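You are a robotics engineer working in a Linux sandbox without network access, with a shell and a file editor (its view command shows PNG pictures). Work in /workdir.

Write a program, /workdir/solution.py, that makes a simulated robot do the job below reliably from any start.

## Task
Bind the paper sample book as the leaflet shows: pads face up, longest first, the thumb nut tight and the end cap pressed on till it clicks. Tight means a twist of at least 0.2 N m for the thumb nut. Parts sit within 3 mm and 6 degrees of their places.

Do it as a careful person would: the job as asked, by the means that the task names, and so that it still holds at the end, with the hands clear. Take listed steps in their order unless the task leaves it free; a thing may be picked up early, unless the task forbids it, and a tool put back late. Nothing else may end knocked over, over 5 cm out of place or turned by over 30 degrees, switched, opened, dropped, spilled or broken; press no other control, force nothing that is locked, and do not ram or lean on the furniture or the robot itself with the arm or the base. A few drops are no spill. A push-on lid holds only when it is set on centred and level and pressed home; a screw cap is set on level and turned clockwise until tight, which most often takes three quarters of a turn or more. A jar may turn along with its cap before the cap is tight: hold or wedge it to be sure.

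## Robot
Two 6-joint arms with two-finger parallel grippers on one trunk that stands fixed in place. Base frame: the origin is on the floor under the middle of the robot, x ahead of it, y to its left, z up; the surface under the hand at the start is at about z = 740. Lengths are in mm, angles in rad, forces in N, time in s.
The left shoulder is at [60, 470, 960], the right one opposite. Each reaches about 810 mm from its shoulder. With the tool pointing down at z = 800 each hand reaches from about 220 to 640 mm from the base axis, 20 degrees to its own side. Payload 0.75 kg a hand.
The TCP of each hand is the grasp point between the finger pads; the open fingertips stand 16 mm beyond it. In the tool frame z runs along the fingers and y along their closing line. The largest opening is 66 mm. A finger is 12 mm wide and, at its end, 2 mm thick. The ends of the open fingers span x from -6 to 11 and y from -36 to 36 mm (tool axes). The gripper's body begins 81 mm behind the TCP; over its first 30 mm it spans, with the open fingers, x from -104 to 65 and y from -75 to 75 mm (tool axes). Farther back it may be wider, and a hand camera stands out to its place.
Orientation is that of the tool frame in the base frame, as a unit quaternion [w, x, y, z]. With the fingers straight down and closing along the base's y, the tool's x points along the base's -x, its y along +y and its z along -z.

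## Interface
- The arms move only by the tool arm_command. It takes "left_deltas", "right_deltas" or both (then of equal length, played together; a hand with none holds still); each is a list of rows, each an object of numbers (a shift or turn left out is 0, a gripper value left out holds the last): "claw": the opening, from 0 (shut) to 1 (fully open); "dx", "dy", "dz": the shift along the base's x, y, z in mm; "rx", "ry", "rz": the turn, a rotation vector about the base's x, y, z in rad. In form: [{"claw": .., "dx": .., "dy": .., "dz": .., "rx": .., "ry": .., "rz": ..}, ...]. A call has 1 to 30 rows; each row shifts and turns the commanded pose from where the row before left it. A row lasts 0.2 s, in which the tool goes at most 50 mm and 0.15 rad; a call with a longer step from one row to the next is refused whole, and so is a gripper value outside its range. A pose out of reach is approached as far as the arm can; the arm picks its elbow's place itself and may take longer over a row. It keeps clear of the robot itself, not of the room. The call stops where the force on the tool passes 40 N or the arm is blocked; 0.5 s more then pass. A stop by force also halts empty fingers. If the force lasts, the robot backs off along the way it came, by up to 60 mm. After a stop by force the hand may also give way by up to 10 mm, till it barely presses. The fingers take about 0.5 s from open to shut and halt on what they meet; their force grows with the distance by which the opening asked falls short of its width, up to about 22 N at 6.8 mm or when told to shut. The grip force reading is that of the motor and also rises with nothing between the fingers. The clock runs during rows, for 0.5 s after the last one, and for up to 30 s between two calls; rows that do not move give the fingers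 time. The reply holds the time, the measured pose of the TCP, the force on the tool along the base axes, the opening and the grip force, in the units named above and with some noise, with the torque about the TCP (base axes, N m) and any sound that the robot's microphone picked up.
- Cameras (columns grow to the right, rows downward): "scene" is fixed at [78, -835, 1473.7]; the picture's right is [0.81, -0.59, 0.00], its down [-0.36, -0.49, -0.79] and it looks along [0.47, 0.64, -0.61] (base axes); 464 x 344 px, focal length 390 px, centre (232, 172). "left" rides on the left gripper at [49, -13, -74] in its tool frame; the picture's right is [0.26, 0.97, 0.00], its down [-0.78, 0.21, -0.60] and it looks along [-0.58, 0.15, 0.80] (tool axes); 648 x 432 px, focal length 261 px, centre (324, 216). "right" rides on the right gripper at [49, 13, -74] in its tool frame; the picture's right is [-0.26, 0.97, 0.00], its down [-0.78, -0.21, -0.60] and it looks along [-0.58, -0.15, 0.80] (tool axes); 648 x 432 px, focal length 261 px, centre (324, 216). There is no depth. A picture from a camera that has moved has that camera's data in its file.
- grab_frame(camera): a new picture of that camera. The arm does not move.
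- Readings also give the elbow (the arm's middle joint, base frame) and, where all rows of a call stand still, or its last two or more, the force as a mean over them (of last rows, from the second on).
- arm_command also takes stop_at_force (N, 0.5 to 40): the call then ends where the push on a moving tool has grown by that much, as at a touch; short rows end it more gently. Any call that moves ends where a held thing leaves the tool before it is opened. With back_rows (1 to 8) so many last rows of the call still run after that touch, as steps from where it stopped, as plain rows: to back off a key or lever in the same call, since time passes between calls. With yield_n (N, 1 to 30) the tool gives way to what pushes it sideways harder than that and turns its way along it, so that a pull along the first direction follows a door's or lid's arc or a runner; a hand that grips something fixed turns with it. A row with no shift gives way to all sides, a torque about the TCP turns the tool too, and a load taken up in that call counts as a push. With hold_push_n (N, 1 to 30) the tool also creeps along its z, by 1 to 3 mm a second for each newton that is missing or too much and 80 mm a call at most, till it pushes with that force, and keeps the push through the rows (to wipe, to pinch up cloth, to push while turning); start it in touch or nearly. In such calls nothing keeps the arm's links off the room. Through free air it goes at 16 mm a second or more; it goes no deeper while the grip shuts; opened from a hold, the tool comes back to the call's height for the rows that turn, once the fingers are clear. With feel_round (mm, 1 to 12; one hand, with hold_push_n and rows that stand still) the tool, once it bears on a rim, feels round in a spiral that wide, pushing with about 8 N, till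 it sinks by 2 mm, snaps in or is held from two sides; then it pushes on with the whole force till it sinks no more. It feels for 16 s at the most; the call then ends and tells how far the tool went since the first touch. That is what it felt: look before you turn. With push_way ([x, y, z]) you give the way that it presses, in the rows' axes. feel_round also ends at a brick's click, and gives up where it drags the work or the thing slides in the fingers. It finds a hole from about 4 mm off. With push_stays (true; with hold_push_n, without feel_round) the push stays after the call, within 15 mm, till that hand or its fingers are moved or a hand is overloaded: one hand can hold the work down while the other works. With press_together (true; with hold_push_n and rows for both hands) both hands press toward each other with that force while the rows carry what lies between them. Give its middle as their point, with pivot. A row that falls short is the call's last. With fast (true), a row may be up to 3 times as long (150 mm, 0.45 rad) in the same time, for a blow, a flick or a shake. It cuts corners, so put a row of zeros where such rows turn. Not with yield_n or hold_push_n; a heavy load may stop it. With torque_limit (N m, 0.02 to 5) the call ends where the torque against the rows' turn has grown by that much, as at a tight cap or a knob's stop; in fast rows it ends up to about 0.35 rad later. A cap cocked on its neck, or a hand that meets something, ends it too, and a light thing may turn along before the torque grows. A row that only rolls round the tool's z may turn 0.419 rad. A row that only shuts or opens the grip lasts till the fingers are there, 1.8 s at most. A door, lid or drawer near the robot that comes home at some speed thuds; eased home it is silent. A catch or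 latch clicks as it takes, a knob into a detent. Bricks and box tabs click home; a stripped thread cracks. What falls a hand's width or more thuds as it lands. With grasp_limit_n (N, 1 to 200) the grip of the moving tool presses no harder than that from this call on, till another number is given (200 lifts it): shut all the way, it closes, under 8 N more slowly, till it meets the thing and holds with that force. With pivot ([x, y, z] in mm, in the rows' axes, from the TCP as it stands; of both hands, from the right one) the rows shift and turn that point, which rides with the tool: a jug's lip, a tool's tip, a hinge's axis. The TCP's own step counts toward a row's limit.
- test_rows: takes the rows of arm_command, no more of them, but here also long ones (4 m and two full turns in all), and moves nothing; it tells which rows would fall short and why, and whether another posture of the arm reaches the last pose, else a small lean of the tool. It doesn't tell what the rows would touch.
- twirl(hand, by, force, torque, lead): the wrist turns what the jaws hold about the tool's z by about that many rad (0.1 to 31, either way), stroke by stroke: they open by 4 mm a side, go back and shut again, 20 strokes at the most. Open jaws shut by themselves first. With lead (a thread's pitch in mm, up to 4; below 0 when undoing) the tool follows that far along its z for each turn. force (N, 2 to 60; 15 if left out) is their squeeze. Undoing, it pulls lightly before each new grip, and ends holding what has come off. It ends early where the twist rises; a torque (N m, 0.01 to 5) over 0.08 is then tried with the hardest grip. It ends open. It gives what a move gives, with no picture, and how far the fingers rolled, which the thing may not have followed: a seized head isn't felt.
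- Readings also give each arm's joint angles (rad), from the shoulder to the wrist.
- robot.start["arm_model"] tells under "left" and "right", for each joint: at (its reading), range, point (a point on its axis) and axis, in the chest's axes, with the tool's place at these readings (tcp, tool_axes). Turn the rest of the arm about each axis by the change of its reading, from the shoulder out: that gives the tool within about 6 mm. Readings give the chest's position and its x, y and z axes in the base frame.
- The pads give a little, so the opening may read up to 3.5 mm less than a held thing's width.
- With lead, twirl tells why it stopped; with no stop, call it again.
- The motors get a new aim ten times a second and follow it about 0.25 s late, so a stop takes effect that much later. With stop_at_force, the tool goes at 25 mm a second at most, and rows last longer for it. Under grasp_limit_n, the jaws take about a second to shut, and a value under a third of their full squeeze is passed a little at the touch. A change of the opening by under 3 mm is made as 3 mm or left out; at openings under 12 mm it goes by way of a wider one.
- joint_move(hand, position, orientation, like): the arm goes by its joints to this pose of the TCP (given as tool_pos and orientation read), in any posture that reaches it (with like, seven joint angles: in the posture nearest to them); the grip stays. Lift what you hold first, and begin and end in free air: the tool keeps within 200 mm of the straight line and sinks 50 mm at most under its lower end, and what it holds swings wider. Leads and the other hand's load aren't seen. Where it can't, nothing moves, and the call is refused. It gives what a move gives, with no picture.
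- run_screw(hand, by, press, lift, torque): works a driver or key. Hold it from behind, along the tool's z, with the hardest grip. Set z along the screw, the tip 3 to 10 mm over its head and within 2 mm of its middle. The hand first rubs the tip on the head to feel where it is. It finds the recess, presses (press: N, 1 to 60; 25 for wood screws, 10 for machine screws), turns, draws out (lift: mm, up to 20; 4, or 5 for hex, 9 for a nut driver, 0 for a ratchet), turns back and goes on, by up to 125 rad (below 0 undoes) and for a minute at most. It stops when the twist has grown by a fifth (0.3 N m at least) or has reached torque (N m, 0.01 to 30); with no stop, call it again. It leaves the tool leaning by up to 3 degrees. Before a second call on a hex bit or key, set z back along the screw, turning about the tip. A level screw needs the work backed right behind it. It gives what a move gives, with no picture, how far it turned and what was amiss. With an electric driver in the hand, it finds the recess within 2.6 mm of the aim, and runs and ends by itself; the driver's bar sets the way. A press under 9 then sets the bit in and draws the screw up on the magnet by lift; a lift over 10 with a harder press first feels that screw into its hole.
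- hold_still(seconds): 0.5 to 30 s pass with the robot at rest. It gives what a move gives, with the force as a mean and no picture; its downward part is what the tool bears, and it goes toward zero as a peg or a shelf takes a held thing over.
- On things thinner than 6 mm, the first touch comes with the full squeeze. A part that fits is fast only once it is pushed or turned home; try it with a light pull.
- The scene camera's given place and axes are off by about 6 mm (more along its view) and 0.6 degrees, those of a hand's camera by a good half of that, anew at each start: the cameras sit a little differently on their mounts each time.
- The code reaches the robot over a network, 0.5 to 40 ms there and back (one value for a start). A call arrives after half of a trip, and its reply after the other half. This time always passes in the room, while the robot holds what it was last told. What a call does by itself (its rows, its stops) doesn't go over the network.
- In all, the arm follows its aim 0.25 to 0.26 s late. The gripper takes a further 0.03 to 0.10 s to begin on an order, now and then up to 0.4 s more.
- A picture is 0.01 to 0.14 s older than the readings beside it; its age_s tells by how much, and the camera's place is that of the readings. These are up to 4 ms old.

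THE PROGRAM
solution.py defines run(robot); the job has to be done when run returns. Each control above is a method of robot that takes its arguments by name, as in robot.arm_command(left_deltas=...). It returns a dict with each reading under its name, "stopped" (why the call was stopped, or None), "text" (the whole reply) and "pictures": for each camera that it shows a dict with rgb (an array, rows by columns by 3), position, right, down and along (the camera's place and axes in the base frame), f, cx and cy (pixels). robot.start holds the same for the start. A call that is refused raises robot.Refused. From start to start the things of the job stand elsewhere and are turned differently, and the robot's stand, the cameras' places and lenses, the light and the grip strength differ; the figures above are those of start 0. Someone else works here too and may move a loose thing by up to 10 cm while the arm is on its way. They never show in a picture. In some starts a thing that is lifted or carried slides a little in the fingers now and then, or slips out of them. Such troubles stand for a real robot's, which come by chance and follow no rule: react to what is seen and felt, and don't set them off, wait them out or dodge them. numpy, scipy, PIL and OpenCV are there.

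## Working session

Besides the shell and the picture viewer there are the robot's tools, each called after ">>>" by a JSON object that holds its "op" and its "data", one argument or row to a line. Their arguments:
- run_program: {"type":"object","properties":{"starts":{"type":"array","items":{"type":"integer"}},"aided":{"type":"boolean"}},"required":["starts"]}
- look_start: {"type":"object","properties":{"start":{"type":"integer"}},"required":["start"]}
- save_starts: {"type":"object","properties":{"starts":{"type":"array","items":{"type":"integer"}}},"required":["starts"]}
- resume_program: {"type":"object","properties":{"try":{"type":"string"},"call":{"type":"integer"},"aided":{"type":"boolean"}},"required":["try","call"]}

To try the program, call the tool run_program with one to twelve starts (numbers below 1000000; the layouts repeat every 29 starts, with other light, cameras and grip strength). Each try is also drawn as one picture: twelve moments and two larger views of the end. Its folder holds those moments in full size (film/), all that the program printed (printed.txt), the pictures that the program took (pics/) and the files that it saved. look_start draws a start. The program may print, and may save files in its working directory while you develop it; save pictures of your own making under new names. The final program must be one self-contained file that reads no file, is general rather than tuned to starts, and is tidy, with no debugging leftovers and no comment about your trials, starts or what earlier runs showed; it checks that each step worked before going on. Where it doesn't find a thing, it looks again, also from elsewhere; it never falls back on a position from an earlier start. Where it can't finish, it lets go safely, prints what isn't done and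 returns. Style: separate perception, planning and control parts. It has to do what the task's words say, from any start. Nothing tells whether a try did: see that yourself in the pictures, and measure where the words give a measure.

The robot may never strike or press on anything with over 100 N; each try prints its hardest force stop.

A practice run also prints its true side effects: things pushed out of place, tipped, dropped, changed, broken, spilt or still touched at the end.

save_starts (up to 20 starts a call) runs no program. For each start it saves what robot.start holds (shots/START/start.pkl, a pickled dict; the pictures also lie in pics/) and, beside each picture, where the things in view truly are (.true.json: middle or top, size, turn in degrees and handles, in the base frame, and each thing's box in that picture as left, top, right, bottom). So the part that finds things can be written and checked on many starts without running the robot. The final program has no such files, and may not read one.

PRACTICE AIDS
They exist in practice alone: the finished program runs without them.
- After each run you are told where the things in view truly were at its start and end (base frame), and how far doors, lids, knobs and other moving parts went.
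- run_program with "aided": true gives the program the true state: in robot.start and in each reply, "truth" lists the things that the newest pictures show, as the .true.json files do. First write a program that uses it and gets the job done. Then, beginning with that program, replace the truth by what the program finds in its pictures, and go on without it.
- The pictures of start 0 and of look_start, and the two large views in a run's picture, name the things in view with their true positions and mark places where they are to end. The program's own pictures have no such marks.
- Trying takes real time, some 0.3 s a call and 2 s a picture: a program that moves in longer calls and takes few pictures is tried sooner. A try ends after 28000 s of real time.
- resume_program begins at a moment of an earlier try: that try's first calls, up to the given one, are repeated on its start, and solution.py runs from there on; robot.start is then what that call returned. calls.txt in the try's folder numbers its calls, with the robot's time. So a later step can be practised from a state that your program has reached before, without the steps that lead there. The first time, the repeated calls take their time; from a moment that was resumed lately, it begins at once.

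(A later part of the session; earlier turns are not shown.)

```bash
cd /workdir; cat src/p30_perception.py
```

```text
# =============================================================================
# Perception: pictures of the hand cameras, and things fitted to their edges.
# =============================================================================

# Silhouette of a finger in the tool frame (y counts outward from the jaw's face):
# start, end, outward direction and number of samples of each straight piece.
FINGER_OUTLINE = [((7.65, 2.2, 15.8), (16.6, 21.0, -28.0), (1.0, 0.0, 0.0), 24),
                  ((6.5, 0.08, 15.5), (0.0, -0.07, 15.2), (0.0, -1.0, 0.2), 6),
                  ((-2.2, 0.08, 14.5), (-22.2, 5.65, -40.56), (-1.0, 0.0, 0.0), 24)]
FINGERTIP = np.array([2.5, 0.0, 15.5])
OVEREXPOSED = 251.0
EDGE_NOISE = 0.7  # px, with room for errors that neighbouring samples share
OUTLINE, FOOT, CREASE, HOLE = range(4)


@dataclass
class Edges:
    """Samples of a thing's edges in its own frame."""
    points: np.ndarray
    tangents: np.ndarray
    outward: np.ndarray
    kinds: np.ndarray
    solids: np.ndarray
    weights: np.ndarray

    @staticmethod
    def joined(pieces):
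        def column(k, shape):
            return np.concatenate([np.broadcast_to(p[k], (len(p[0]),) + shape) for p in pieces])
        return Edges(*(column(k, (3,) if k < 3 else ()) for k in range(6)))

    @property
    def outline(self):
        return (self.kinds <= FOOT) & ((self.solids == 0) | (self.solids == LOAD))

    def only(self, which):
        return Edges(*(column[which] for column in vars(self).values()))


def edges_of(thing, eye, focal):
    """The edges that a thing shows to an eye, which is given in the thing's frame."""
    pieces = []
    for k, solid in enumerate(thing.solids):
        normals, tangents = solid.normals, np.cross(UP, solid.normals)
        beside = solid.low[2] < eye[2] < solid.high[2]
        for z, way in ((solid.high[2], UP), (solid.low[2], -UP)):
            if k > 0 and (solid.middle - thing.body.middle) @ way < 0.0:
                continue  # this end is joined to the body
            rim = solid.rim + z * UP
            facing = ((eye - rim) * normals).sum(axis=1)
            side_pixels = (solid.high[2] - solid.low[2]) * facing * focal / ((eye - rim) ** 2).sum(axis=1)
            far, near, wide = facing <= 0, facing > 0, (side_pixels > 3.5) & (solid.bevel == 0.0)
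            shown = (eye[2] - z) * way[2] > 0.0
            if way[2] > 0.0:
                inner = ((eye - rim) * (normals + UP)).sum(axis=1) * facing > 0.0  # which edge of the bevel stands out
                rim -= solid.bevel * np.where(inner[:, None], normals, UP)
            if shown:
                pieces += [(rim[far], tangents[far], normals[far], OUTLINE, k, solid.weights[far]),
                           (rim[wide], tangents[wide], normals[wide], CREASE, k, 0.5 * solid.weights[wide])]
            else:
                kind, trust = (OUTLINE, 1.0) if beside else (FOOT, 0.2)
                pieces.append((rim[near], tangents[near], way, kind, k, trust * solid.weights[near]))
        if solid.round:
            heights = np.arange(solid.low[2] + 1.5, solid.high[2] - solid.bevel, 2.5)
            for sign in (1.0, -1.0):
                side = sign * unit(np.cross(UP, eye - solid.middle))
                flank = solid.middle * [1, 1, 0] + solid.high[1] * side + heights[:, None] * UP
                pieces.append((flank, UP, side, OUTLINE, k, min(1.0, 15.0 / len(flank))))
    ring = circle(16)
    pieces += [(thing.bore * ring + mouth, np.cross(UP, ring), -ring, HOLE, 0, 1.0) for mouth in thing.mouths(eye)]
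    edges = Edges.joined(pieces)
    lettering = thing.labelled & (edges.points[:, 0] > thing.body.high[0] - 1.0) & (edges.kinds == CREASE)
    return edges.only(~lettering & ((edges.solids == 0) | ~thing.body.hides(eye, edges.points)))


def finger_edges(opening):
    pieces = []
    for mirror in (np.array([1.0, 1.0, 1.0]), np.array([1.0, -1.0, 1.0])):
        for start, end, outward, count in FINGER_OUTLINE:
            points = np.linspace(start, end, count + 4)[2:-2] + [0.0, opening / 2, 0.0]
            pieces.append((points * mirror, unit(np.subtract(end, start)) * mirror, outward * mirror, OUTLINE, 0, 1.0))
    return Edges.joined(pieces)


class View:
    """What a hand camera at a given pose can see."""

    def __init__(self, shot, camera):
        self.camera = camera
        self.focal = shot["f"]
        self.centre = np.array([shot["cx"], shot["cy"]]) - 0.5
        self.clear = np.zeros(shot["rgb"].shape[:2], np.uint8)
        self.clear[4:-4, 4:-4] = 1

    @property
    def eye(self):
        return self.camera[:3, 3]

    def project(self, points):
        seen = carry(inverse(self.camera), points)
        return self.focal * seen[..., :2] / np.maximum(seen[..., 2:], 1.0) + self.centre

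    def cast(self, pixels, z):
        """Where the pixels' rays meet the level z."""
        rays = np.c_[(pixels - self.centre) / self.focal, np.ones(len(pixels))] @ self.camera[:3, :3].T
        return self.eye + rays * ((z - self.eye[2]) / np.minimum(rays[:, 2:], -0.02))

    def mask_fingers(self, tool, opening):
        (tip, top, _, _), _, (corner, bottom, _, _) = FINGER_OUTLINE
        outline = np.array([np.add(top, 0.55 * np.subtract(top, tip)), tip, corner, bottom]) + [0.0, opening / 2, 0.0]
        hidden = np.zeros_like(self.clear)
        for mirror in (1.0, -1.0):
            pixels = self.project(carry(tool, outline * [1.0, mirror, 1.0]))
            beyond = [pixels[-1] + [0, 500], pixels[0] + [0, 900]]
            cv2.fillPoly(hidden, [np.vstack([pixels, beyond]).round().astype(np.int32)], 1)
        self.clear &= 1 - cv2.dilate(hidden, np.ones((7, 7), np.uint8))

    def shows(self, points, others=()):
        """Which points are in the picture and not behind the fingers or other (thing, pose) pairs."""
        pixels = np.clip(self.project(points).round(), 0, np.array(self.clear.shape[::-1]) - 1).astype(int)
        shown = self.clear[pixels[:, 1], pixels[:, 0]] > 0
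        for thing, T in others:
            own = inverse(T)
            for solid in thing.solids:
                shown &= ~solid.hides(carry(own, self.eye), carry(own, points))
        return shown

    def edges(self, thing, T, screens):
        """The edges of a thing at T that are in view, and their share of its outline."""
        edges = edges_of(thing, carry(inverse(T), self.eye), self.focal)
        shown = self.shows(carry(T, edges.points), screens(T))
        return edges.only(shown), shown[edges.outline].sum() / max(1, edges.outline.sum())

    def normals(self, edges, T):
        """The edges' pixels, and the outward normals there."""
        at = self.project(carry(T, edges.points))
        across = unit(self.project(carry(T, edges.points + 0.2 * edges.tangents)) - at)[:, ::-1] * [1.0, -1.0]
        outward = self.project(carry(T, edges.points + 0.2 * edges.outward)) - at
        return at, across * np.sign((outward * across).sum(axis=1))[:, None]

    def sensitivity(self, points, normals, T):
        """How far edge points move along their normals in the picture as the pose T is nudged."""
        seen = carry(inverse(self.camera), points)
        depth = np.maximum(seen[:, 2:], 1.0)
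        slopes = np.c_[normals, -(normals * seen[:, :2]).sum(axis=1, keepdims=True) / depth] * self.focal / depth
        slopes = slopes @ self.camera[:3, :3].T
        return np.c_[slopes, np.cross(points - T[:3, 3], slopes)]

    def doubt(self, thing, T, screens):
        """How poorly this view would place a level thing at T, or the stand's tall post's tip, in mm."""
        edges, share = self.edges(thing, T, screens)
        centre = T @ shift(z=TALL_POST * thing.is_stand)
        J = self.sensitivity(carry(T, edges.points), self.normals(edges, T)[1], centre)
        weights = edges.weights * np.where(edges.solids > 0, 0.3, 1.0) / EDGE_NOISE ** 2
        prior = np.diag(np.array([10.0, 10.0, 2.0, 0.015, 0.015, 0.001 if thing.body.round else 0.1]) ** -2.0)
        spread = np.diag(np.linalg.inv(J.T @ (J * weights[:, None]) + prior))
        return np.sqrt(spread[:2].sum() + 0.1 * spread[2] + 30.0 ** 2 * spread[5]) + 0.5 * (1.0 - share) ** 2


class Picture(View):
    """A hand camera's picture, scaled so that the bare table reads 1 in each channel."""

    def __init__(self, shot, camera, white):
        super().__init__(shot, camera)
        self.raw = cv2.GaussianBlur(shot["rgb"].astype(np.float32), (0, 0), 0.6)
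        self.bleached = (self.raw.max(axis=2) > OVEREXPOSED) & (self.raw.min(axis=2) < OVEREXPOSED)
        self.scale(white)

    def scale(self, white):
        """Scales by the table's raw colour; an overexposed channel is taken to be no darker than the others."""
        self.white, image = white, self.raw / white
        self.image = np.where(self.raw > OVEREXPOSED, image.max(axis=2, keepdims=True), image)

    def balance(self):
        """Scales the picture by the table's colour in it, where enough of that shows; gives that colour."""
        pixels = np.argwhere(self.clear[::4, ::4])[:, ::-1] * 4
        spots = self.cast(pixels, TABLE)[:, :2]
        pixels = pixels[((spots > WORK_AREA[0] + 50) & (spots < WORK_AREA[1] - 130)).all(axis=1)]
        if self.eye[2] > TABLE + 260.0 and len(pixels) > 1500:
            colours = self.raw[pixels[:, 1], pixels[:, 0]]
            light, sound = colours.mean(axis=1), colours.max(axis=1) < OVEREXPOSED
            table = np.median(colours[light > 0.7 * np.percentile(light, 90)], axis=0)
            if table.max() > OVEREXPOSED and sound.sum() > 50:  # then only its shaded places tell its hue
                hue = np.median(colours[sound & (light >= np.percentile(light[sound], 85))], axis=0)
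                table = hue * (table / hue).max()
            self.scale(table)
        return self.white

    def colours(self, pixels):
        grid = pixels.reshape(len(pixels), -1, 2).astype(np.float32)
        found = cv2.remap(self.image, grid, None, cv2.INTER_LINEAR, borderMode=cv2.BORDER_REPLICATE)
        return found.reshape(pixels.shape[:-1] + (3,))

    def fill(self, colour, pixels):
        """The share of some pixels that may well have a colour."""
        columns, rows = pixels.round().astype(int).T
        return colour.likeness(self.colours(pixels), 0.027 + 0.06 * self.bleached[rows, columns]).mean()

    def trace(self, edges, colours, T, reach):
        """Looks across each edge for a change of colour: normals, places along them, and which were found."""
        at, across = self.normals(edges, T)
        steps = np.arange(-reach - 2.5, reach + 2.51, 0.5)
        line = at[:, None] + steps[:, None] * across[:, None]
        along = across[:, ::-1] * [1.0, -1.0] * np.where(edges.kinds == HOLE, 0.3, 1.0)[:, None]
        profile = sum(self.colours(line + k * along[:, None]) for k in (-1, 0, 1)) / 3
        like = np.zeros(profile.shape[:2])
        for k, colour in enumerate(colours):
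            like[edges.solids == k] = colour.likeness(profile[edges.solids == k])
        change = length(profile[:, 2:] - profile[:, :-2])
        before, peak, after = change[:, 2:-4], change[:, 3:-3], change[:, 4:-2]
        inside, outside = like[:, :-8], like[:, 8:] * (edges.kinds <= FOOT)[:, None]
        steps = steps[4:-4]
        merit = (np.minimum(peak, 0.15) * ((peak >= before) & (peak > after)) * (0.05 + inside) * (1.0 - 0.7 * outside)
                 * np.exp(-0.5 * (steps / reach) ** 2))
        best = np.arange(len(at)), merit.argmax(axis=1)
        bend = np.minimum((before - 2 * peak + after)[best], -1e-6)
        offsets = steps[best[1]] + np.clip(0.25 * (before - after)[best] / bend, -0.25, 0.25)
        return across, (at * across).sum(axis=1) + offsets, (merit[best] > 0.004) & (peak[best] > 0.02)

    def align(self, edges_at, colours, guess, prior, reaches, ragged=0.0):
        """Moves a pose, of which a guess and its information are given, till its edges lie on the picture's."""
        T = guess
        for reach in reaches:
            edges = edges_at(T)
            if len(edges.points) < 8:
                return None
            normals, places, found = self.trace(edges, colours, T, reach)
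            for scale in np.maximum(0.35 + ragged, reach * np.array([0.4, 0.25, 0.15, 0.1])):
                points = carry(T, edges.points)
                misses = places - (self.project(points) * normals).sum(axis=1)
                J = self.sensitivity(points, normals, T)
                weights = found * edges.weights / (1.0 + (misses / scale) ** 2) / max(EDGE_NOISE, 2 * scale) ** 2
                information = J.T @ (J * weights[:, None])
                pull = J.T @ (weights * misses)
                step = np.linalg.solve(information + prior, pull - prior @ difference(T, guess))
                T = nudged(T, step)
        matched = found & (np.abs(misses) < np.where((edges.kinds == FOOT) | (edges.solids == LOAD), 1.9, 0.9) + ragged)
        return Sighting(T, information, pull - information @ step, edges, matched)

    def fit(self, thing, guess, spread, screens, axes=np.eye(3)):
        """Fits a thing within a spread, in the given axes, of a guess; screens gives what may hide it at a pose."""
        slack = 1.5 * min(12.0, max(spread[:3])) + 0.4 * max(spread[3:]) * thing.size[0] * (not thing.body.round)
        scale = self.focal / length(guess[:3, 3] - self.eye)
        reach, ragged = np.clip(slack * scale, 3.0, 18.0), thing.body.knurl * scale
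        reaches = [r for r in (reach, reach / 2, reach / 4) if r >= 3.0] + [2.0 + ragged] * 2
        colours = [solid.colour for solid in thing.solids]
        root = np.kron(np.eye(2), axes) / spread
        sighting = self.align(lambda T: self.edges(thing, T, screens)[0], colours, guess, root @ root.T, reaches, ragged)
        return sighting and self.judge(thing, sighting, screens)

    def judge(self, thing, sighting, screens):
        """Rates a fit by its outline, its colour, and its holes or posts."""
        body, edges, T = thing.body, sighting.edges, sighting.pose
        others, eye = screens(T), carry(inverse(T), self.eye)
        face = carry(T, thing.face(eye))
        face = face[np.all([self.shows(face + 2.5 * way, others) for way in circle(4)], axis=0)]
        if edges.outline.sum() < 8 or len(face) < 3 * (not thing.is_stand):
            return None
        fill = self.fill(body.colour, self.project(face)) if len(face) > 2 else 1.0
        rim = edges.only(edges.outline & (edges.solids == 0))
        around = carry(T, rim.points) + 5.0 * self.normals(rim, T)[1] @ self.camera[:3, :2].T
        around = around[self.shows(around, others)]
        sighting.spill = body.colour.likeness(self.colours(self.project(around))).mean() if len(around) > 2 else 0.0
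        sighting.share = self.edges(thing, T, screens)[1]
        matched, ends = sighting.matched[edges.outline], np.abs(edges.tangents[edges.outline, 1]) > 0.5
        sides = [matched[side].mean() for side in (ends, ~ends) if side.sum() >= 6 and not body.round]
        sighting.score = (matched.mean() + min(sides, default=matched.mean())) / 2 * min(1.0, fill / 0.8)
        marks = [sighting.matched[edges.solids > 0].mean()] if thing.is_stand and (edges.solids > 0).sum() >= 10 else []
        for mouth in thing.mouths(eye):
            spots = carry(T, np.vstack([1.5 * circle(4), 6.0 * circle(8)]) + mouth)
            if self.shows(spots[:4], others).all():
                colours = np.log(self.colours(self.project(spots)) + 0.03)
                marks.append(min(1.0, np.median(length(colours[:4] - np.median(colours[4:], axis=0))) / 0.6))
        sighting.marks = (sighting.score * (1.0 - sighting.spill)) ** 3 if thing.blind else min(marks, default=0.5 * body.round)
        sighting.side = self.side_check(thing, T, others) if thing.emblem else 0
        return sighting

    def side_check(self, thing, T, others):
        """Whether the face in view is the one that a thing at T shows: 1 if so, -1 if not, 0 if that can't be told."""
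        emblem, body = thing.emblem, thing.body
        steep = unit(carry(inverse(T), self.eye) - body.middle)[2]
        rows = carry(T, emblem.rows + (body.high if steep > 0.0 else body.low)[2] * UP)
        rows = rows[self.shows(rows.reshape(-1, 3), others).reshape(len(rows), -1).all(axis=1)]
        if abs(steep) < 0.55 or len(rows) < len(emblem.rows) / 2:
            return 0
        light = np.log(self.colours(self.project(rows)).mean(axis=-1) + 0.03).mean(axis=-1)
        marked = np.abs(light @ [1.0, -2.0, 1.0]).max() > emblem.least
        return 1 if marked == ((steep > 0.0) == emblem.on_top) else -1

    def guesses(self, thing, body, purity):
        """Rough poses for a thing, from the patches that have the colour of one of its solids."""
        size = body.high - body.low
        z = TABLE + BASE if thing.is_stand else TABLE if body.round else (TABLE + REST) / 2
        mask = ((body.colour.likeness(cv2.blur(self.image, (3, 3)), 0.05 * self.bleached) > purity) & self.clear).astype(np.uint8)
        mask = cv2.morphologyEx(mask, cv2.MORPH_OPEN, np.ones((3, 3), np.uint8))
        for contour in cv2.findContours(mask, cv2.RETR_EXTERNAL, cv2.CHAIN_APPROX_NONE)[0]:
            spots = self.cast(contour[:, 0], z + body.low[2] + 0.7 * size[2])[:, :2].astype(np.float32)
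            centre, sides, angle = cv2.minAreaRect(spots)
            filled = cv2.contourArea(cv2.convexHull(spots)) / size[:2].prod()
            if not (0.22 < filled < 2.5 and (WORK_AREA[0] < centre).all() and (centre < WORK_AREA[1]).all()):
                continue
            for quarter in range(1 if body.round else 4):
                slack = size[:2] - (sides[::-1] if quarter % 2 else sides)
                if (slack < -10.0 - 0.25 * size[:2] - body.round * size[2]).any():
                    continue
                middle = level(*centre, z, np.radians(angle) + quarter * np.pi / 2)
                for dx, dy in product(*([0.0] if gap < 12.0 else [-gap / 2, gap / 2] for gap in slack)):
                    yield middle @ shift(dx - body.middle[0], dy)

    def search(self, thing, screens, share, fallen):
        """The best sure sighting of a thing, with that share of it in view, anywhere in the picture."""
        stances = thing.stances() if fallen else [np.eye(4)]
        spread = [14.0, 14.0, 20.0] + [0.2 if fallen or thing is PLATE else 0.05] * 2 + [0.08]
        if fallen and thing.body.round:
            spread = [6.0, 6.0, 8.0, 0.02, 0.02, 0.2]
        for purity, body in product((0.5, 0.9, 0.2), thing.solids[:1] + thing.solids[LOAD:]):
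            sure = []
            for guess in (place @ stance for place in self.guesses(thing, body, purity) for stance in stances):
                if self.edges(thing, guess, screens)[1] > share - 0.15:
                    sighting = self.fit(thing, guess, spread, screens)
                    if sighting and sighting.sure and sighting.share > share and abs(sighting.pose[2, 3] - guess[2, 3]) < 45.0:
                        sure.append(sighting)
            if sure:
                return max(sure, key=lambda sighting: sighting.merit)
        return None

    def rails(self):
        """Points on the wooden rests in the picture."""
        wood = cv2.erode(((WOOD.likeness(cv2.blur(self.image, (3, 3))) > 0.5) & self.clear).astype(np.uint8), None)
        spots = self.cast(np.argwhere(wood[::2, ::2])[:, ::-1] * 2, REST - 1.0)
        return np.unique(np.round(spots / 3.0) * 3.0, axis=0) * [1, 1, 0] + REST * UP

    def fit_fingers(self, tool, opening):
        edges = finger_edges(opening)
        return self.align(lambda T: edges.only(self.shows(carry(T, edges.points))), [BLACK], tool,
                          np.diag(np.repeat([3.0, 0.006], 3) ** -2.0), (45, 30, 15, 8, 4, 2, 2))


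@dataclass
class Sighting:
    pose: np.ndarray
    information: np.ndarray  # what the edges alone tell about the pose
    pull: np.ndarray  # which way they would move it still
    edges: Edges
    matched: np.ndarray
    share: float = 0.0  # of its outline that is in view
    score: float = 0.0  # for its outline and its colour
    spill: float = 0.0  # how much of its colour there is outside it
    marks: float = 0.0  # for its holes or posts
    side: int = 0  # for which way up it is

    @property
    def merit(self):
        merit = self.score * (0.3 + 0.7 * self.marks) * (1.0 - self.spill) * (0.5 + 0.5 * self.matched.mean())
        return merit if self.side >= 0 else 0.4 * merit

    @property
    def fair(self):
        """Good enough for a thing that was expected there."""
        return self.score > 0.55 and self.share > 0.12

    @property
    def sure(self):
        return self.score * (1.0 - self.spill) > 0.55 and self.share > 0.3 and self.marks > 0.45


class Floor:
    """A map of where the table has been seen bare."""

    CELL = 4.0

    def __init__(self):
        xs, ys = (np.arange(a - 60.0, b, self.CELL) for a, b in WORK_AREA.T)
        self.cells = np.stack(np.broadcast_arrays(xs[:, None], ys[None], TABLE), axis=-1)
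        self.bare = np.zeros(self.cells.shape[:2], np.uint8)
        self.seen_from = np.full(self.bare.shape, 620.0)

    def note(self, picture):
        distance = length(self.cells - picture.eye)
        better = picture.shows(self.cells.reshape(-1, 3)).reshape(distance.shape) & (distance < self.seen_from)
        self.bare[better] = BARE.likeness(picture.colours(picture.project(self.cells)))[better] > 0.4
        self.seen_from[better] = distance[better]

    def index(self, points):
        cell = ((points[..., :2] - self.cells[0, 0, :2]) / self.CELL).round().astype(int)
        return tuple(np.clip(cell[..., k], 0, self.bare.shape[k] - 1) for k in (0, 1))

    def room(self, points, obstacles):
        """Distance from each point to the nearest place that is not bare or holds an obstacle."""
        free = cv2.medianBlur(self.bare, 3)
        free[self.index(obstacles)] = 0
        return self.CELL * cv2.distanceTransform(free, cv2.DIST_L2, 5)[self.index(points)]
```

```bash
cd /workdir; cat src/p45_eyes.py src/p40_world.py; sed -n 262,335p src/p50_planning.py
```

```text
class Eyes:
    """Takes pictures and keeps the world up to date: loose things, held parts and bound ones."""

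    def __init__(self, robot, world, arms):
        self.robot, self.world, self.arms = robot, world, arms
        self.bound = {}  # part: its pose on the stand
        self.floor = Floor()
        self.rails = np.zeros((0, 3))  # points on the rests near the part in work
        self.shots, self.whites = {}, {}
        for hand, arm in arms.items():
            shot = self.shots[hand] = robot.start["pictures"][hand]
            white = np.percentile(shot["rgb"][:150], 70, axis=(0, 1)).astype(np.float32)
            picture = Picture(shot, from_axes([shot["right"], shot["down"], shot["along"]], shot["position"]), white)
            self.whites[hand] = [picture.balance()]
            world.mounts[hand] = inverse(picture.fit_fingers(arm.tool(), arm.opening).pose) @ picture.camera

    def places(self):
        """All known (thing, pose) pairs."""
        poses = dict(self.world.poses)
        if STAND in poses:
            poses.update({part: poses[STAND] @ T for part, T in self.bound.items()})
        poses.update({arm.held: arm.tool() @ arm.grip for arm in self.arms.values() if arm.held})
        return list(poses.items())

    def look_of(self, thing):
        slabs = [part for part in self.bound if part in SLABS]
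        return loaded_stand(slabs[-1]) if thing is STAND and slabs else thing

    def screens(self, thing, arm, tool=None):
        """Gives, for a pose of the thing, the things that may hide it from this arm's camera."""
        fixed = [(arm.held, (arm.tool() if tool is None else tool) @ arm.grip)] if arm.held not in (None, thing) else []
        if thing is STAND:
            return lambda T: fixed + [(part, T @ seat) for part, seat in self.bound.items()]
        fixed += [(other, T) for other, T in self.places() if other is not thing and (other is STAND or other in self.bound)]
        return lambda T: fixed

    def view(self, arm):
        view = View(self.shots[arm.hand], arm.tool() @ self.world.mounts[arm.hand])
        view.mask_fingers(arm.tool(), arm.opening)
        return view

    def picture(self, arm):
        hand = arm.hand
        arm.come_to_rest()
        shot = self.robot.grab_frame(camera=hand)["pictures"][hand]
        self.world.moved(hand, arm.q)
        picture = Picture(shot, self.world.camera(hand), np.median(self.whites[hand], axis=0))
        picture.mask_fingers(arm.tool(), arm.opening)
        if not arm.held:
            self.whites[hand].append(picture.balance())
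        return picture

    def expected(self, arm, picture, thing):
        """A fit of a thing near where it is thought to be."""
        spread = self.world.spread(arm.hand, thing) + np.array([2.0] * 3 + [0.01] * 3)
        return picture.fit(self.look_of(thing), self.world.poses[thing], np.minimum(spread, [12.0] * 3 + [0.15] * 3),
                           self.screens(thing, arm))

    def accept(self, arm, picture, thing, sighting):
        self.world.observe(arm.hand, thing, sighting)
        picture.camera = self.world.camera(arm.hand)

    def locate(self, arm, picture, thing, strict=False):
        """Looks for a loose thing, first where it was and then, if it should show there, in the whole picture."""
        look, sighting, fallen = self.look_of(thing), None, thing in self.world.fallen
        if thing in self.world.poses:
            if picture.shows(carry(self.world.poses[thing], thing.body.rim)).mean() < (0.6 if strict else 0.1):
                return False
            sighting = self.expected(arm, picture, thing)
        if fallen or not (sighting and (sighting.sure or sighting.score > 0.85)):
            elsewhere = picture.search(look, self.screens(thing, arm), 0.72 if strict and look is thing else 0.3, fallen)
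            if elsewhere and thing is STAND and thing in self.world.poses:
                turned = abs(wrap(heading(elsewhere.pose) - heading(self.world.poses[thing])))
                elsewhere = elsewhere if turned < 2.4 else None  # else its ends are mixed up
            if elsewhere and not (sighting and sighting.merit > elsewhere.merit - 0.03):
                sighting = elsewhere
        if not (sighting and (sighting.sure if strict else sighting.fair)):
            return False
        self.accept(arm, picture, thing, sighting)
        return True

    def survey(self, arm, picture, things):
        for thing in things:
            if thing not in self.bound and all(thing is not other.held for other in self.arms.values()):
                self.locate(arm, picture, thing, strict=True)

    def confirm(self, arm, picture, thing):
        """Takes in a thing where it shows about where it was; tells whether it does."""
        sighting = self.expected(arm, picture, thing)
        seen = bool(sighting and sighting.share > 0.06 and sighting.score > 0.75 - 0.15 * sighting.marks)
        if seen:
            self.accept(arm, picture, thing, sighting)
        return seen

    def follow_stand(self, arm, picture, pushed=(0.0, 0.0)):
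        """Takes in where the stand has got to, which a part on its post may have pushed, as far as it shows."""
        far = length(pushed)
        if far > 1.5:
            self.world.poses[STAND] = self.world.poses[STAND] @ shift(*pushed)
        self.world.loosen(STAND, [0.7, 0.7, 0.0, 0.0, 0.0, 0.01 + far / 100.0])
        self.confirm(arm, picture, STAND)

    def measure_grip(self, arm, picture):
        """Finds how the held part sits in the fingers; only a clearly better fit shows that it has slid or turned."""
        part, tool = arm.held, arm.tool()
        pivot = tool @ shift(*FINGERTIP)
        kept, slid = [0.3] * 3 + [0.005] * 3, [2.5, 0.8, 2.5, 0.015, 0.02 if part.body.round else 0.06, 0.015]
        trials = [(np.zeros(3), kept), (np.zeros(3), slid)]
        if not part.body.round:
            trials += [((0.0, pitch, 0.0), slid) for pitch in (0.2, -0.2, 0.45, -0.45, 0.75, -0.75, 1.1, -1.1)]
            trials += [(yaw * arm.grip[:3, 2], [2.5, 1.5, 2.5, 0.04, 0.06, 0.04]) for yaw in (0.06, -0.06, 0.14, -0.14)]
        best = None
        for turn, spread in trials:
            guess = pivot @ pose(rotation(turn)) @ inverse(pivot) @ tool @ arm.grip
            sighting = picture.fit(part, guess, spread, self.screens(part, arm), tool[:3, :3])
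            if sighting and sighting.score > (best.score + 0.08 if best else 0.0):
                best = sighting
            if best and best.score > (0.92 if spread is kept else 0.8):
                break
        if best and best.fair:
            arm.grip = inverse(tool) @ best.pose
        return bool(best and best.fair)

    def on_stand(self, arm, picture, part, guess, spread):
        """The pose in the stand's frame in which a part is seen near a guess, if it is."""
        stand = self.world.poses[STAND]
        sighting = picture.fit(part, stand @ guess, spread, self.screens(part, arm))
        return inverse(stand) @ sighting.pose if sighting and sighting.score > 0.45 else None


class World:
    """Where the things are and how the arms truly stand: one Kalman filter, fed with sightings.

    Each arm has the errors of Chain.corrected; the last six change as the arm moves about.
    """

    ARM_SPREAD = np.array([0.02, 0.03, 0.03, 0.05, 0.03, 0.07] + [4.0] * 3 + [0.012, 0.012, 0.0] + [2.0] * 2
                          + [0.4] * 3 + [0.002] * 3 + [0.45] * 3 + [0.003] * 3)
    UNKNOWN = np.array([60.0] * 3 + [0.6] * 3)
    MODEL_ERROR = np.array([0.1] * 3 + [0.0015] * 3)
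    BLUR = 0.003  # rad by which a thing may look too big or too small, and so too near or too far

    def __init__(self, chains):
        self.nominal = chains
        self.errors = {hand: np.zeros(26) for hand in chains}
        self.mounts = {}
        self.postures = {}
        self.poses = {}
        self.fallen = set()  # parts that may lie any way up
        self.floors = {**dict.fromkeys(PARTS, TABLE), **dict.fromkeys(SLABS[:-1], REST), STAND: TABLE + BASE}  # the likeliest
        self.slots = {hand: np.arange(26) + 26 * k for k, hand in enumerate(chains)}
        self.slots.update({thing: np.arange(6) + 26 * len(chains) + 6 * k for k, thing in enumerate(THINGS)})
        self.P = np.diag(np.r_[np.tile(self.ARM_SPREAD, len(chains)), np.tile(self.UNKNOWN, len(THINGS))] ** 2)

    def chain(self, hand):
        return self.nominal[hand].corrected(self.errors[hand])

    def camera(self, hand):
        return self.chain(hand).tool(self.postures[hand]) @ self.mounts[hand]

    def moved(self, hand, q):
        """The arm looks from a new posture: what was learned about the last spot fades."""
        keep = np.exp(-length(q - self.postures.get(hand, q)) / 0.8 - 0.03)
        self.postures[hand] = q
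        local = self.slots[hand][20:]
        self.errors[hand][20:] *= keep
        self.P[local] *= keep
        self.P[:, local] *= keep
        self.P[local, local] += (1.0 - keep ** 2) * self.ARM_SPREAD[20:] ** 2

    def put(self, thing, T, spread):
        """Starts anew with a thing at about this pose."""
        slot = self.slots[thing]
        self.poses[thing] = T
        self.P[slot], self.P[:, slot] = 0.0, 0.0
        self.P[slot, slot] = np.square(spread)

    def loosen(self, thing, spread):
        slot = self.slots[thing]
        self.P[slot, slot] += np.square(spread)

    def forget(self, thing):
        self.poses.pop(thing, None)

    def dependence(self, hand, thing, T):
        """How the pose in which a thing appears to the camera depends on the filter's state."""
        q = self.postures[hand]
        held = inverse(self.chain(hand).tool(q)) @ T
        H = np.zeros((6, len(self.P)))
        H[:, self.slots[thing]] = np.eye(6)
        for column, step in zip(self.slots[hand], np.eye(26) * 1e-4):
            H[:, column] = -1e4 * difference(self.nominal[hand].corrected(self.errors[hand] + step).tool(q) @ held, T)
        return H

    def spread(self, hand, thing):
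        H = self.dependence(hand, thing, self.poses[thing])
        return np.sqrt(np.diag(H @ self.P @ H.T))

    def correct(self, H, surprise, R, gate=np.inf):
        """A Kalman step, unless the surprise is beyond the gate."""
        S = H @ self.P @ H.T + R
        if surprise @ np.linalg.solve(S, surprise) > gate:
            return False
        gain = np.linalg.solve(S, H @ self.P).T
        step = gain @ surprise
        self.P -= gain @ H @ self.P
        self.P = (self.P + self.P.T) / 2
        for hand in self.errors:
            self.errors[hand] += step[self.slots[hand]]
        for thing in self.poses:
            self.poses[thing] = nudged(self.poses[thing], step[self.slots[thing]])
        return True

    def observe(self, hand, thing, sighting):
        """Takes in a sighting; where it contradicts what was known, the thing has moved."""
        noise = np.linalg.inv(sighting.information + np.diag(self.UNKNOWN ** -2.0))
        R = noise + np.diag(self.MODEL_ERROR ** 2)
        H = self.dependence(hand, thing, sighting.pose)
        seen = sighting.pose
        ray = carry(seen, thing.body.middle) - self.camera(hand)[:3, 3]
        R[:3, :3] += np.outer(ray, ray) * (ray @ ray) * self.BLUR ** 2 / thing.size[:2].prod()
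        if thing in self.poses and (thing.body.round or thing is PLATE):
            self.poses[thing] = thing.twin(self.poses[thing], seen)
        if thing not in self.poses or not self.correct(
                H, difference(seen, self.poses[thing]) + noise @ sighting.pull, R, 45.0):
            own = self.slots[hand]  # or else the arm is not quite as thought
            self.P[own, own] += (thing in self.poses) * (np.repeat([0.1, 0.0, 2.0], [14, 6, 6]) * self.ARM_SPREAD) ** 2
            self.put(thing, seen, self.UNKNOWN)
            self.correct(H, noise @ sighting.pull, R)
        for known in self.poses:
            self.settle(known)

    def settle(self, thing):
        """A thing that may well lie level on the table or on a rest does so, and the stand always."""
        slot, rows = self.slots[thing], np.eye(len(self.P))
        gate = np.inf if thing is STAND else 14.0
        axis = self.poses[thing][:3, 2]
        rest = unit(axis * [1, 1, 0]) if thing.body.round and abs(axis[2]) < 0.7 else np.sign(axis[2]) * UP
        if self.P[slot[3], slot[3]] > 0.002 ** 2:
            if not self.correct(rows[slot[3:5]], np.cross(axis, rest)[:2], np.eye(2) * 0.001 ** 2, gate):
                return
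        floor, unsure = self.floors[thing], thing is PLATE or thing in self.fallen
        for z, doubt in ((floor, 2.5 if unsure else np.inf), (TABLE + REST - floor, 1.0)):
            if 0.2 ** 2 < self.P[slot[2], slot[2]] < doubt ** 2:
                foot = carry(self.poses[thing], thing.hull())[:, 2].min() if rest[2] < 1.0 else self.poses[thing][2, 3]
                self.correct(rows[slot[2:3]], np.array([z - foot]), np.eye(1) * 0.15 ** 2, gate)
        leans, turns = np.array(list(product(np.arange(-0.9, 0.0, 0.1), np.arange(-2, 4) * np.pi / 6))).T
        tools = shift(*top) @ spin(2, outward + turns) @ spin(1, leans) @ DOWN @ shift(*-TIP_CORNERS[0])
        costs = (3.0 * strain(chain, tools, 6.0) + strain(chain, shift(z=25.0) @ tools, 3.0) - leans + 0.5 * np.abs(turns)
                 + np.exp(-clearance(tools, 20.0, self.obstacles([part], top)) / 3.0))
        return hand, tools[costs.argmin()] if np.isfinite(costs.min()) else None

    def pull(self, part, staying=()):
        """For a part that no hand can take where it lies: how to slide it to where one can."""
        T, (hand, touch) = self.world.poses[part], self.fingertips_on(part)
        if touch is None:
            return None
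        middle, rim = carry(T, part.body.middle), carry(T, part.body.rim[::3])
        on_rest, opening = rim[:, 2].min() > REST - 6.0, 0.0 if part.body.round else 20.0
        ways = unit(T[:3, 1] * [[1, 1, 0], [-1, -1, 0]]) if on_rest else circle(12)
        loose = {other: carry(P, other.body.skin()) for other, P in self.world.poses.items()
                 if other not in (part, STAND, *staying)}

        def gaps(step, points):
            return part.body.outside(carry(inverse(T), points - step) * [1, 1, 0])

        options = []
        for cleared, way in product(([], list(loose)), ways):
            points, cost = self.obstacles([part, *cleared], middle, 320.0), 4.0 * bool(cleared)
            for step in np.arange(8.0, 140.0, 8.0)[:, None] * way:
                hand_room = clearance(shift(*step) @ touch, opening, points[points[:, 2] > REST + 20.0])
                if hand_room[0] < 2.0 or (gaps(step, points) < np.minimum(6.0, gaps(0.0, points))).any():
                    break
                swept = (rim + step)[gaps(-step, rim) > 10.0]
                cost += 0.15 + (0.0 if on_rest else 0.3 * (self.eyes.floor.room(swept, points) < 3.0).sum())
                both = [self.pick_costs(hand, part, shift(*step - short * way) @ T, points).min() for short in (0.0, 7.0)]
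                options.append((cost + max(both), step, cleared))
        cost, step, cleared = min(options, key=lambda option: option[0], default=(np.inf, None, []))
        blocker = min(cleared, key=lambda other: min(gaps(k * step, loose[other]).min() for k in (0.5, 1.0)), default=None)
        return Pull(hand, touch, opening, step, blocker) if np.isfinite(cost) else None

    def hindered(self, part):
        """The tool poses that would take or slide a part, were the stand not there."""
        free = copy.copy(self)
        free.overlooked = [STAND, *self.eyes.bound]
        route = free.route(part, list(self.world.nominal), False)
        if route:
            return np.array([backed(self.world.poses[part] @ route.grasp.tool, back) for back in (0.0, HOVER)])
        pull = free.pull(part)
        return pull and np.array([shift(*share * pull.step) @ pull.tool for share in (0.0, 0.5, 1.0)])

    def serves(self, stand, wanted):
        """Whether a stand at this pose is well within reach and leaves room for the wanted tool poses, if any."""
        near = min(length(stand[:2, 3] - chain.base[:2, 3]) for chain in self.world.nominal.values())
        if wanted is None or near > 548.0:
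            return near <= 548.0
        points = np.vstack([carry(stand, solid.skin()) for solid in STAND.solids])
        return (clearance(wanted, FULL_OPENING, points) >= np.minimum(20.0, clearance(wanted, FULL_OPENING, []))).all()

    def drag(self, wanted=None):
        """For a stand out of reach or in the way: a hand, its grasp on a post, the shift, and where the stand ends."""
        stand = self.world.poses[STAND]
        loose = self.obstacles([STAND, *self.eyes.bound], stand[:3, 3], 400.0)
        outline = STAND.body.rim[::4]
        options = []
        for x, way in product((0.0, POST_PITCH), circle(24)):
            T, cost = stand, 0.0
            for step in range(1, 30):
                tail = carry(T, np.array([x + 120.0, 0.0, 0.0]))
                post = carry(stand, np.array([x, 0.0, 0.0])) + 8.0 * step * way
                T = level(*post, np.arctan2(*(tail - post)[1::-1])) @ shift(-x)
                spots = carry(T, outline)
                swept = spots[STAND.body.outside(carry(inverse(stand), spots)) > 12.0]
                cost += 0.1 + 0.03 * (self.eyes.floor.room(swept, loose) < 3.0).sum()
                if self.serves(T, wanted):
                    options.append((cost + abs(wrap(heading(T) - heading(stand))), x, 8.0 * step * way, T))
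                    break
        stack = max([20.0] + [T[2, 3] + part.body.high[2] + 3.0 for part, T in self.eyes.bound.items()])
        for _, x, step, T in sorted(options, key=lambda option: option[0])[:20]:
            if x > 0.0 and stack > SHORT_POST - 15.0:
```

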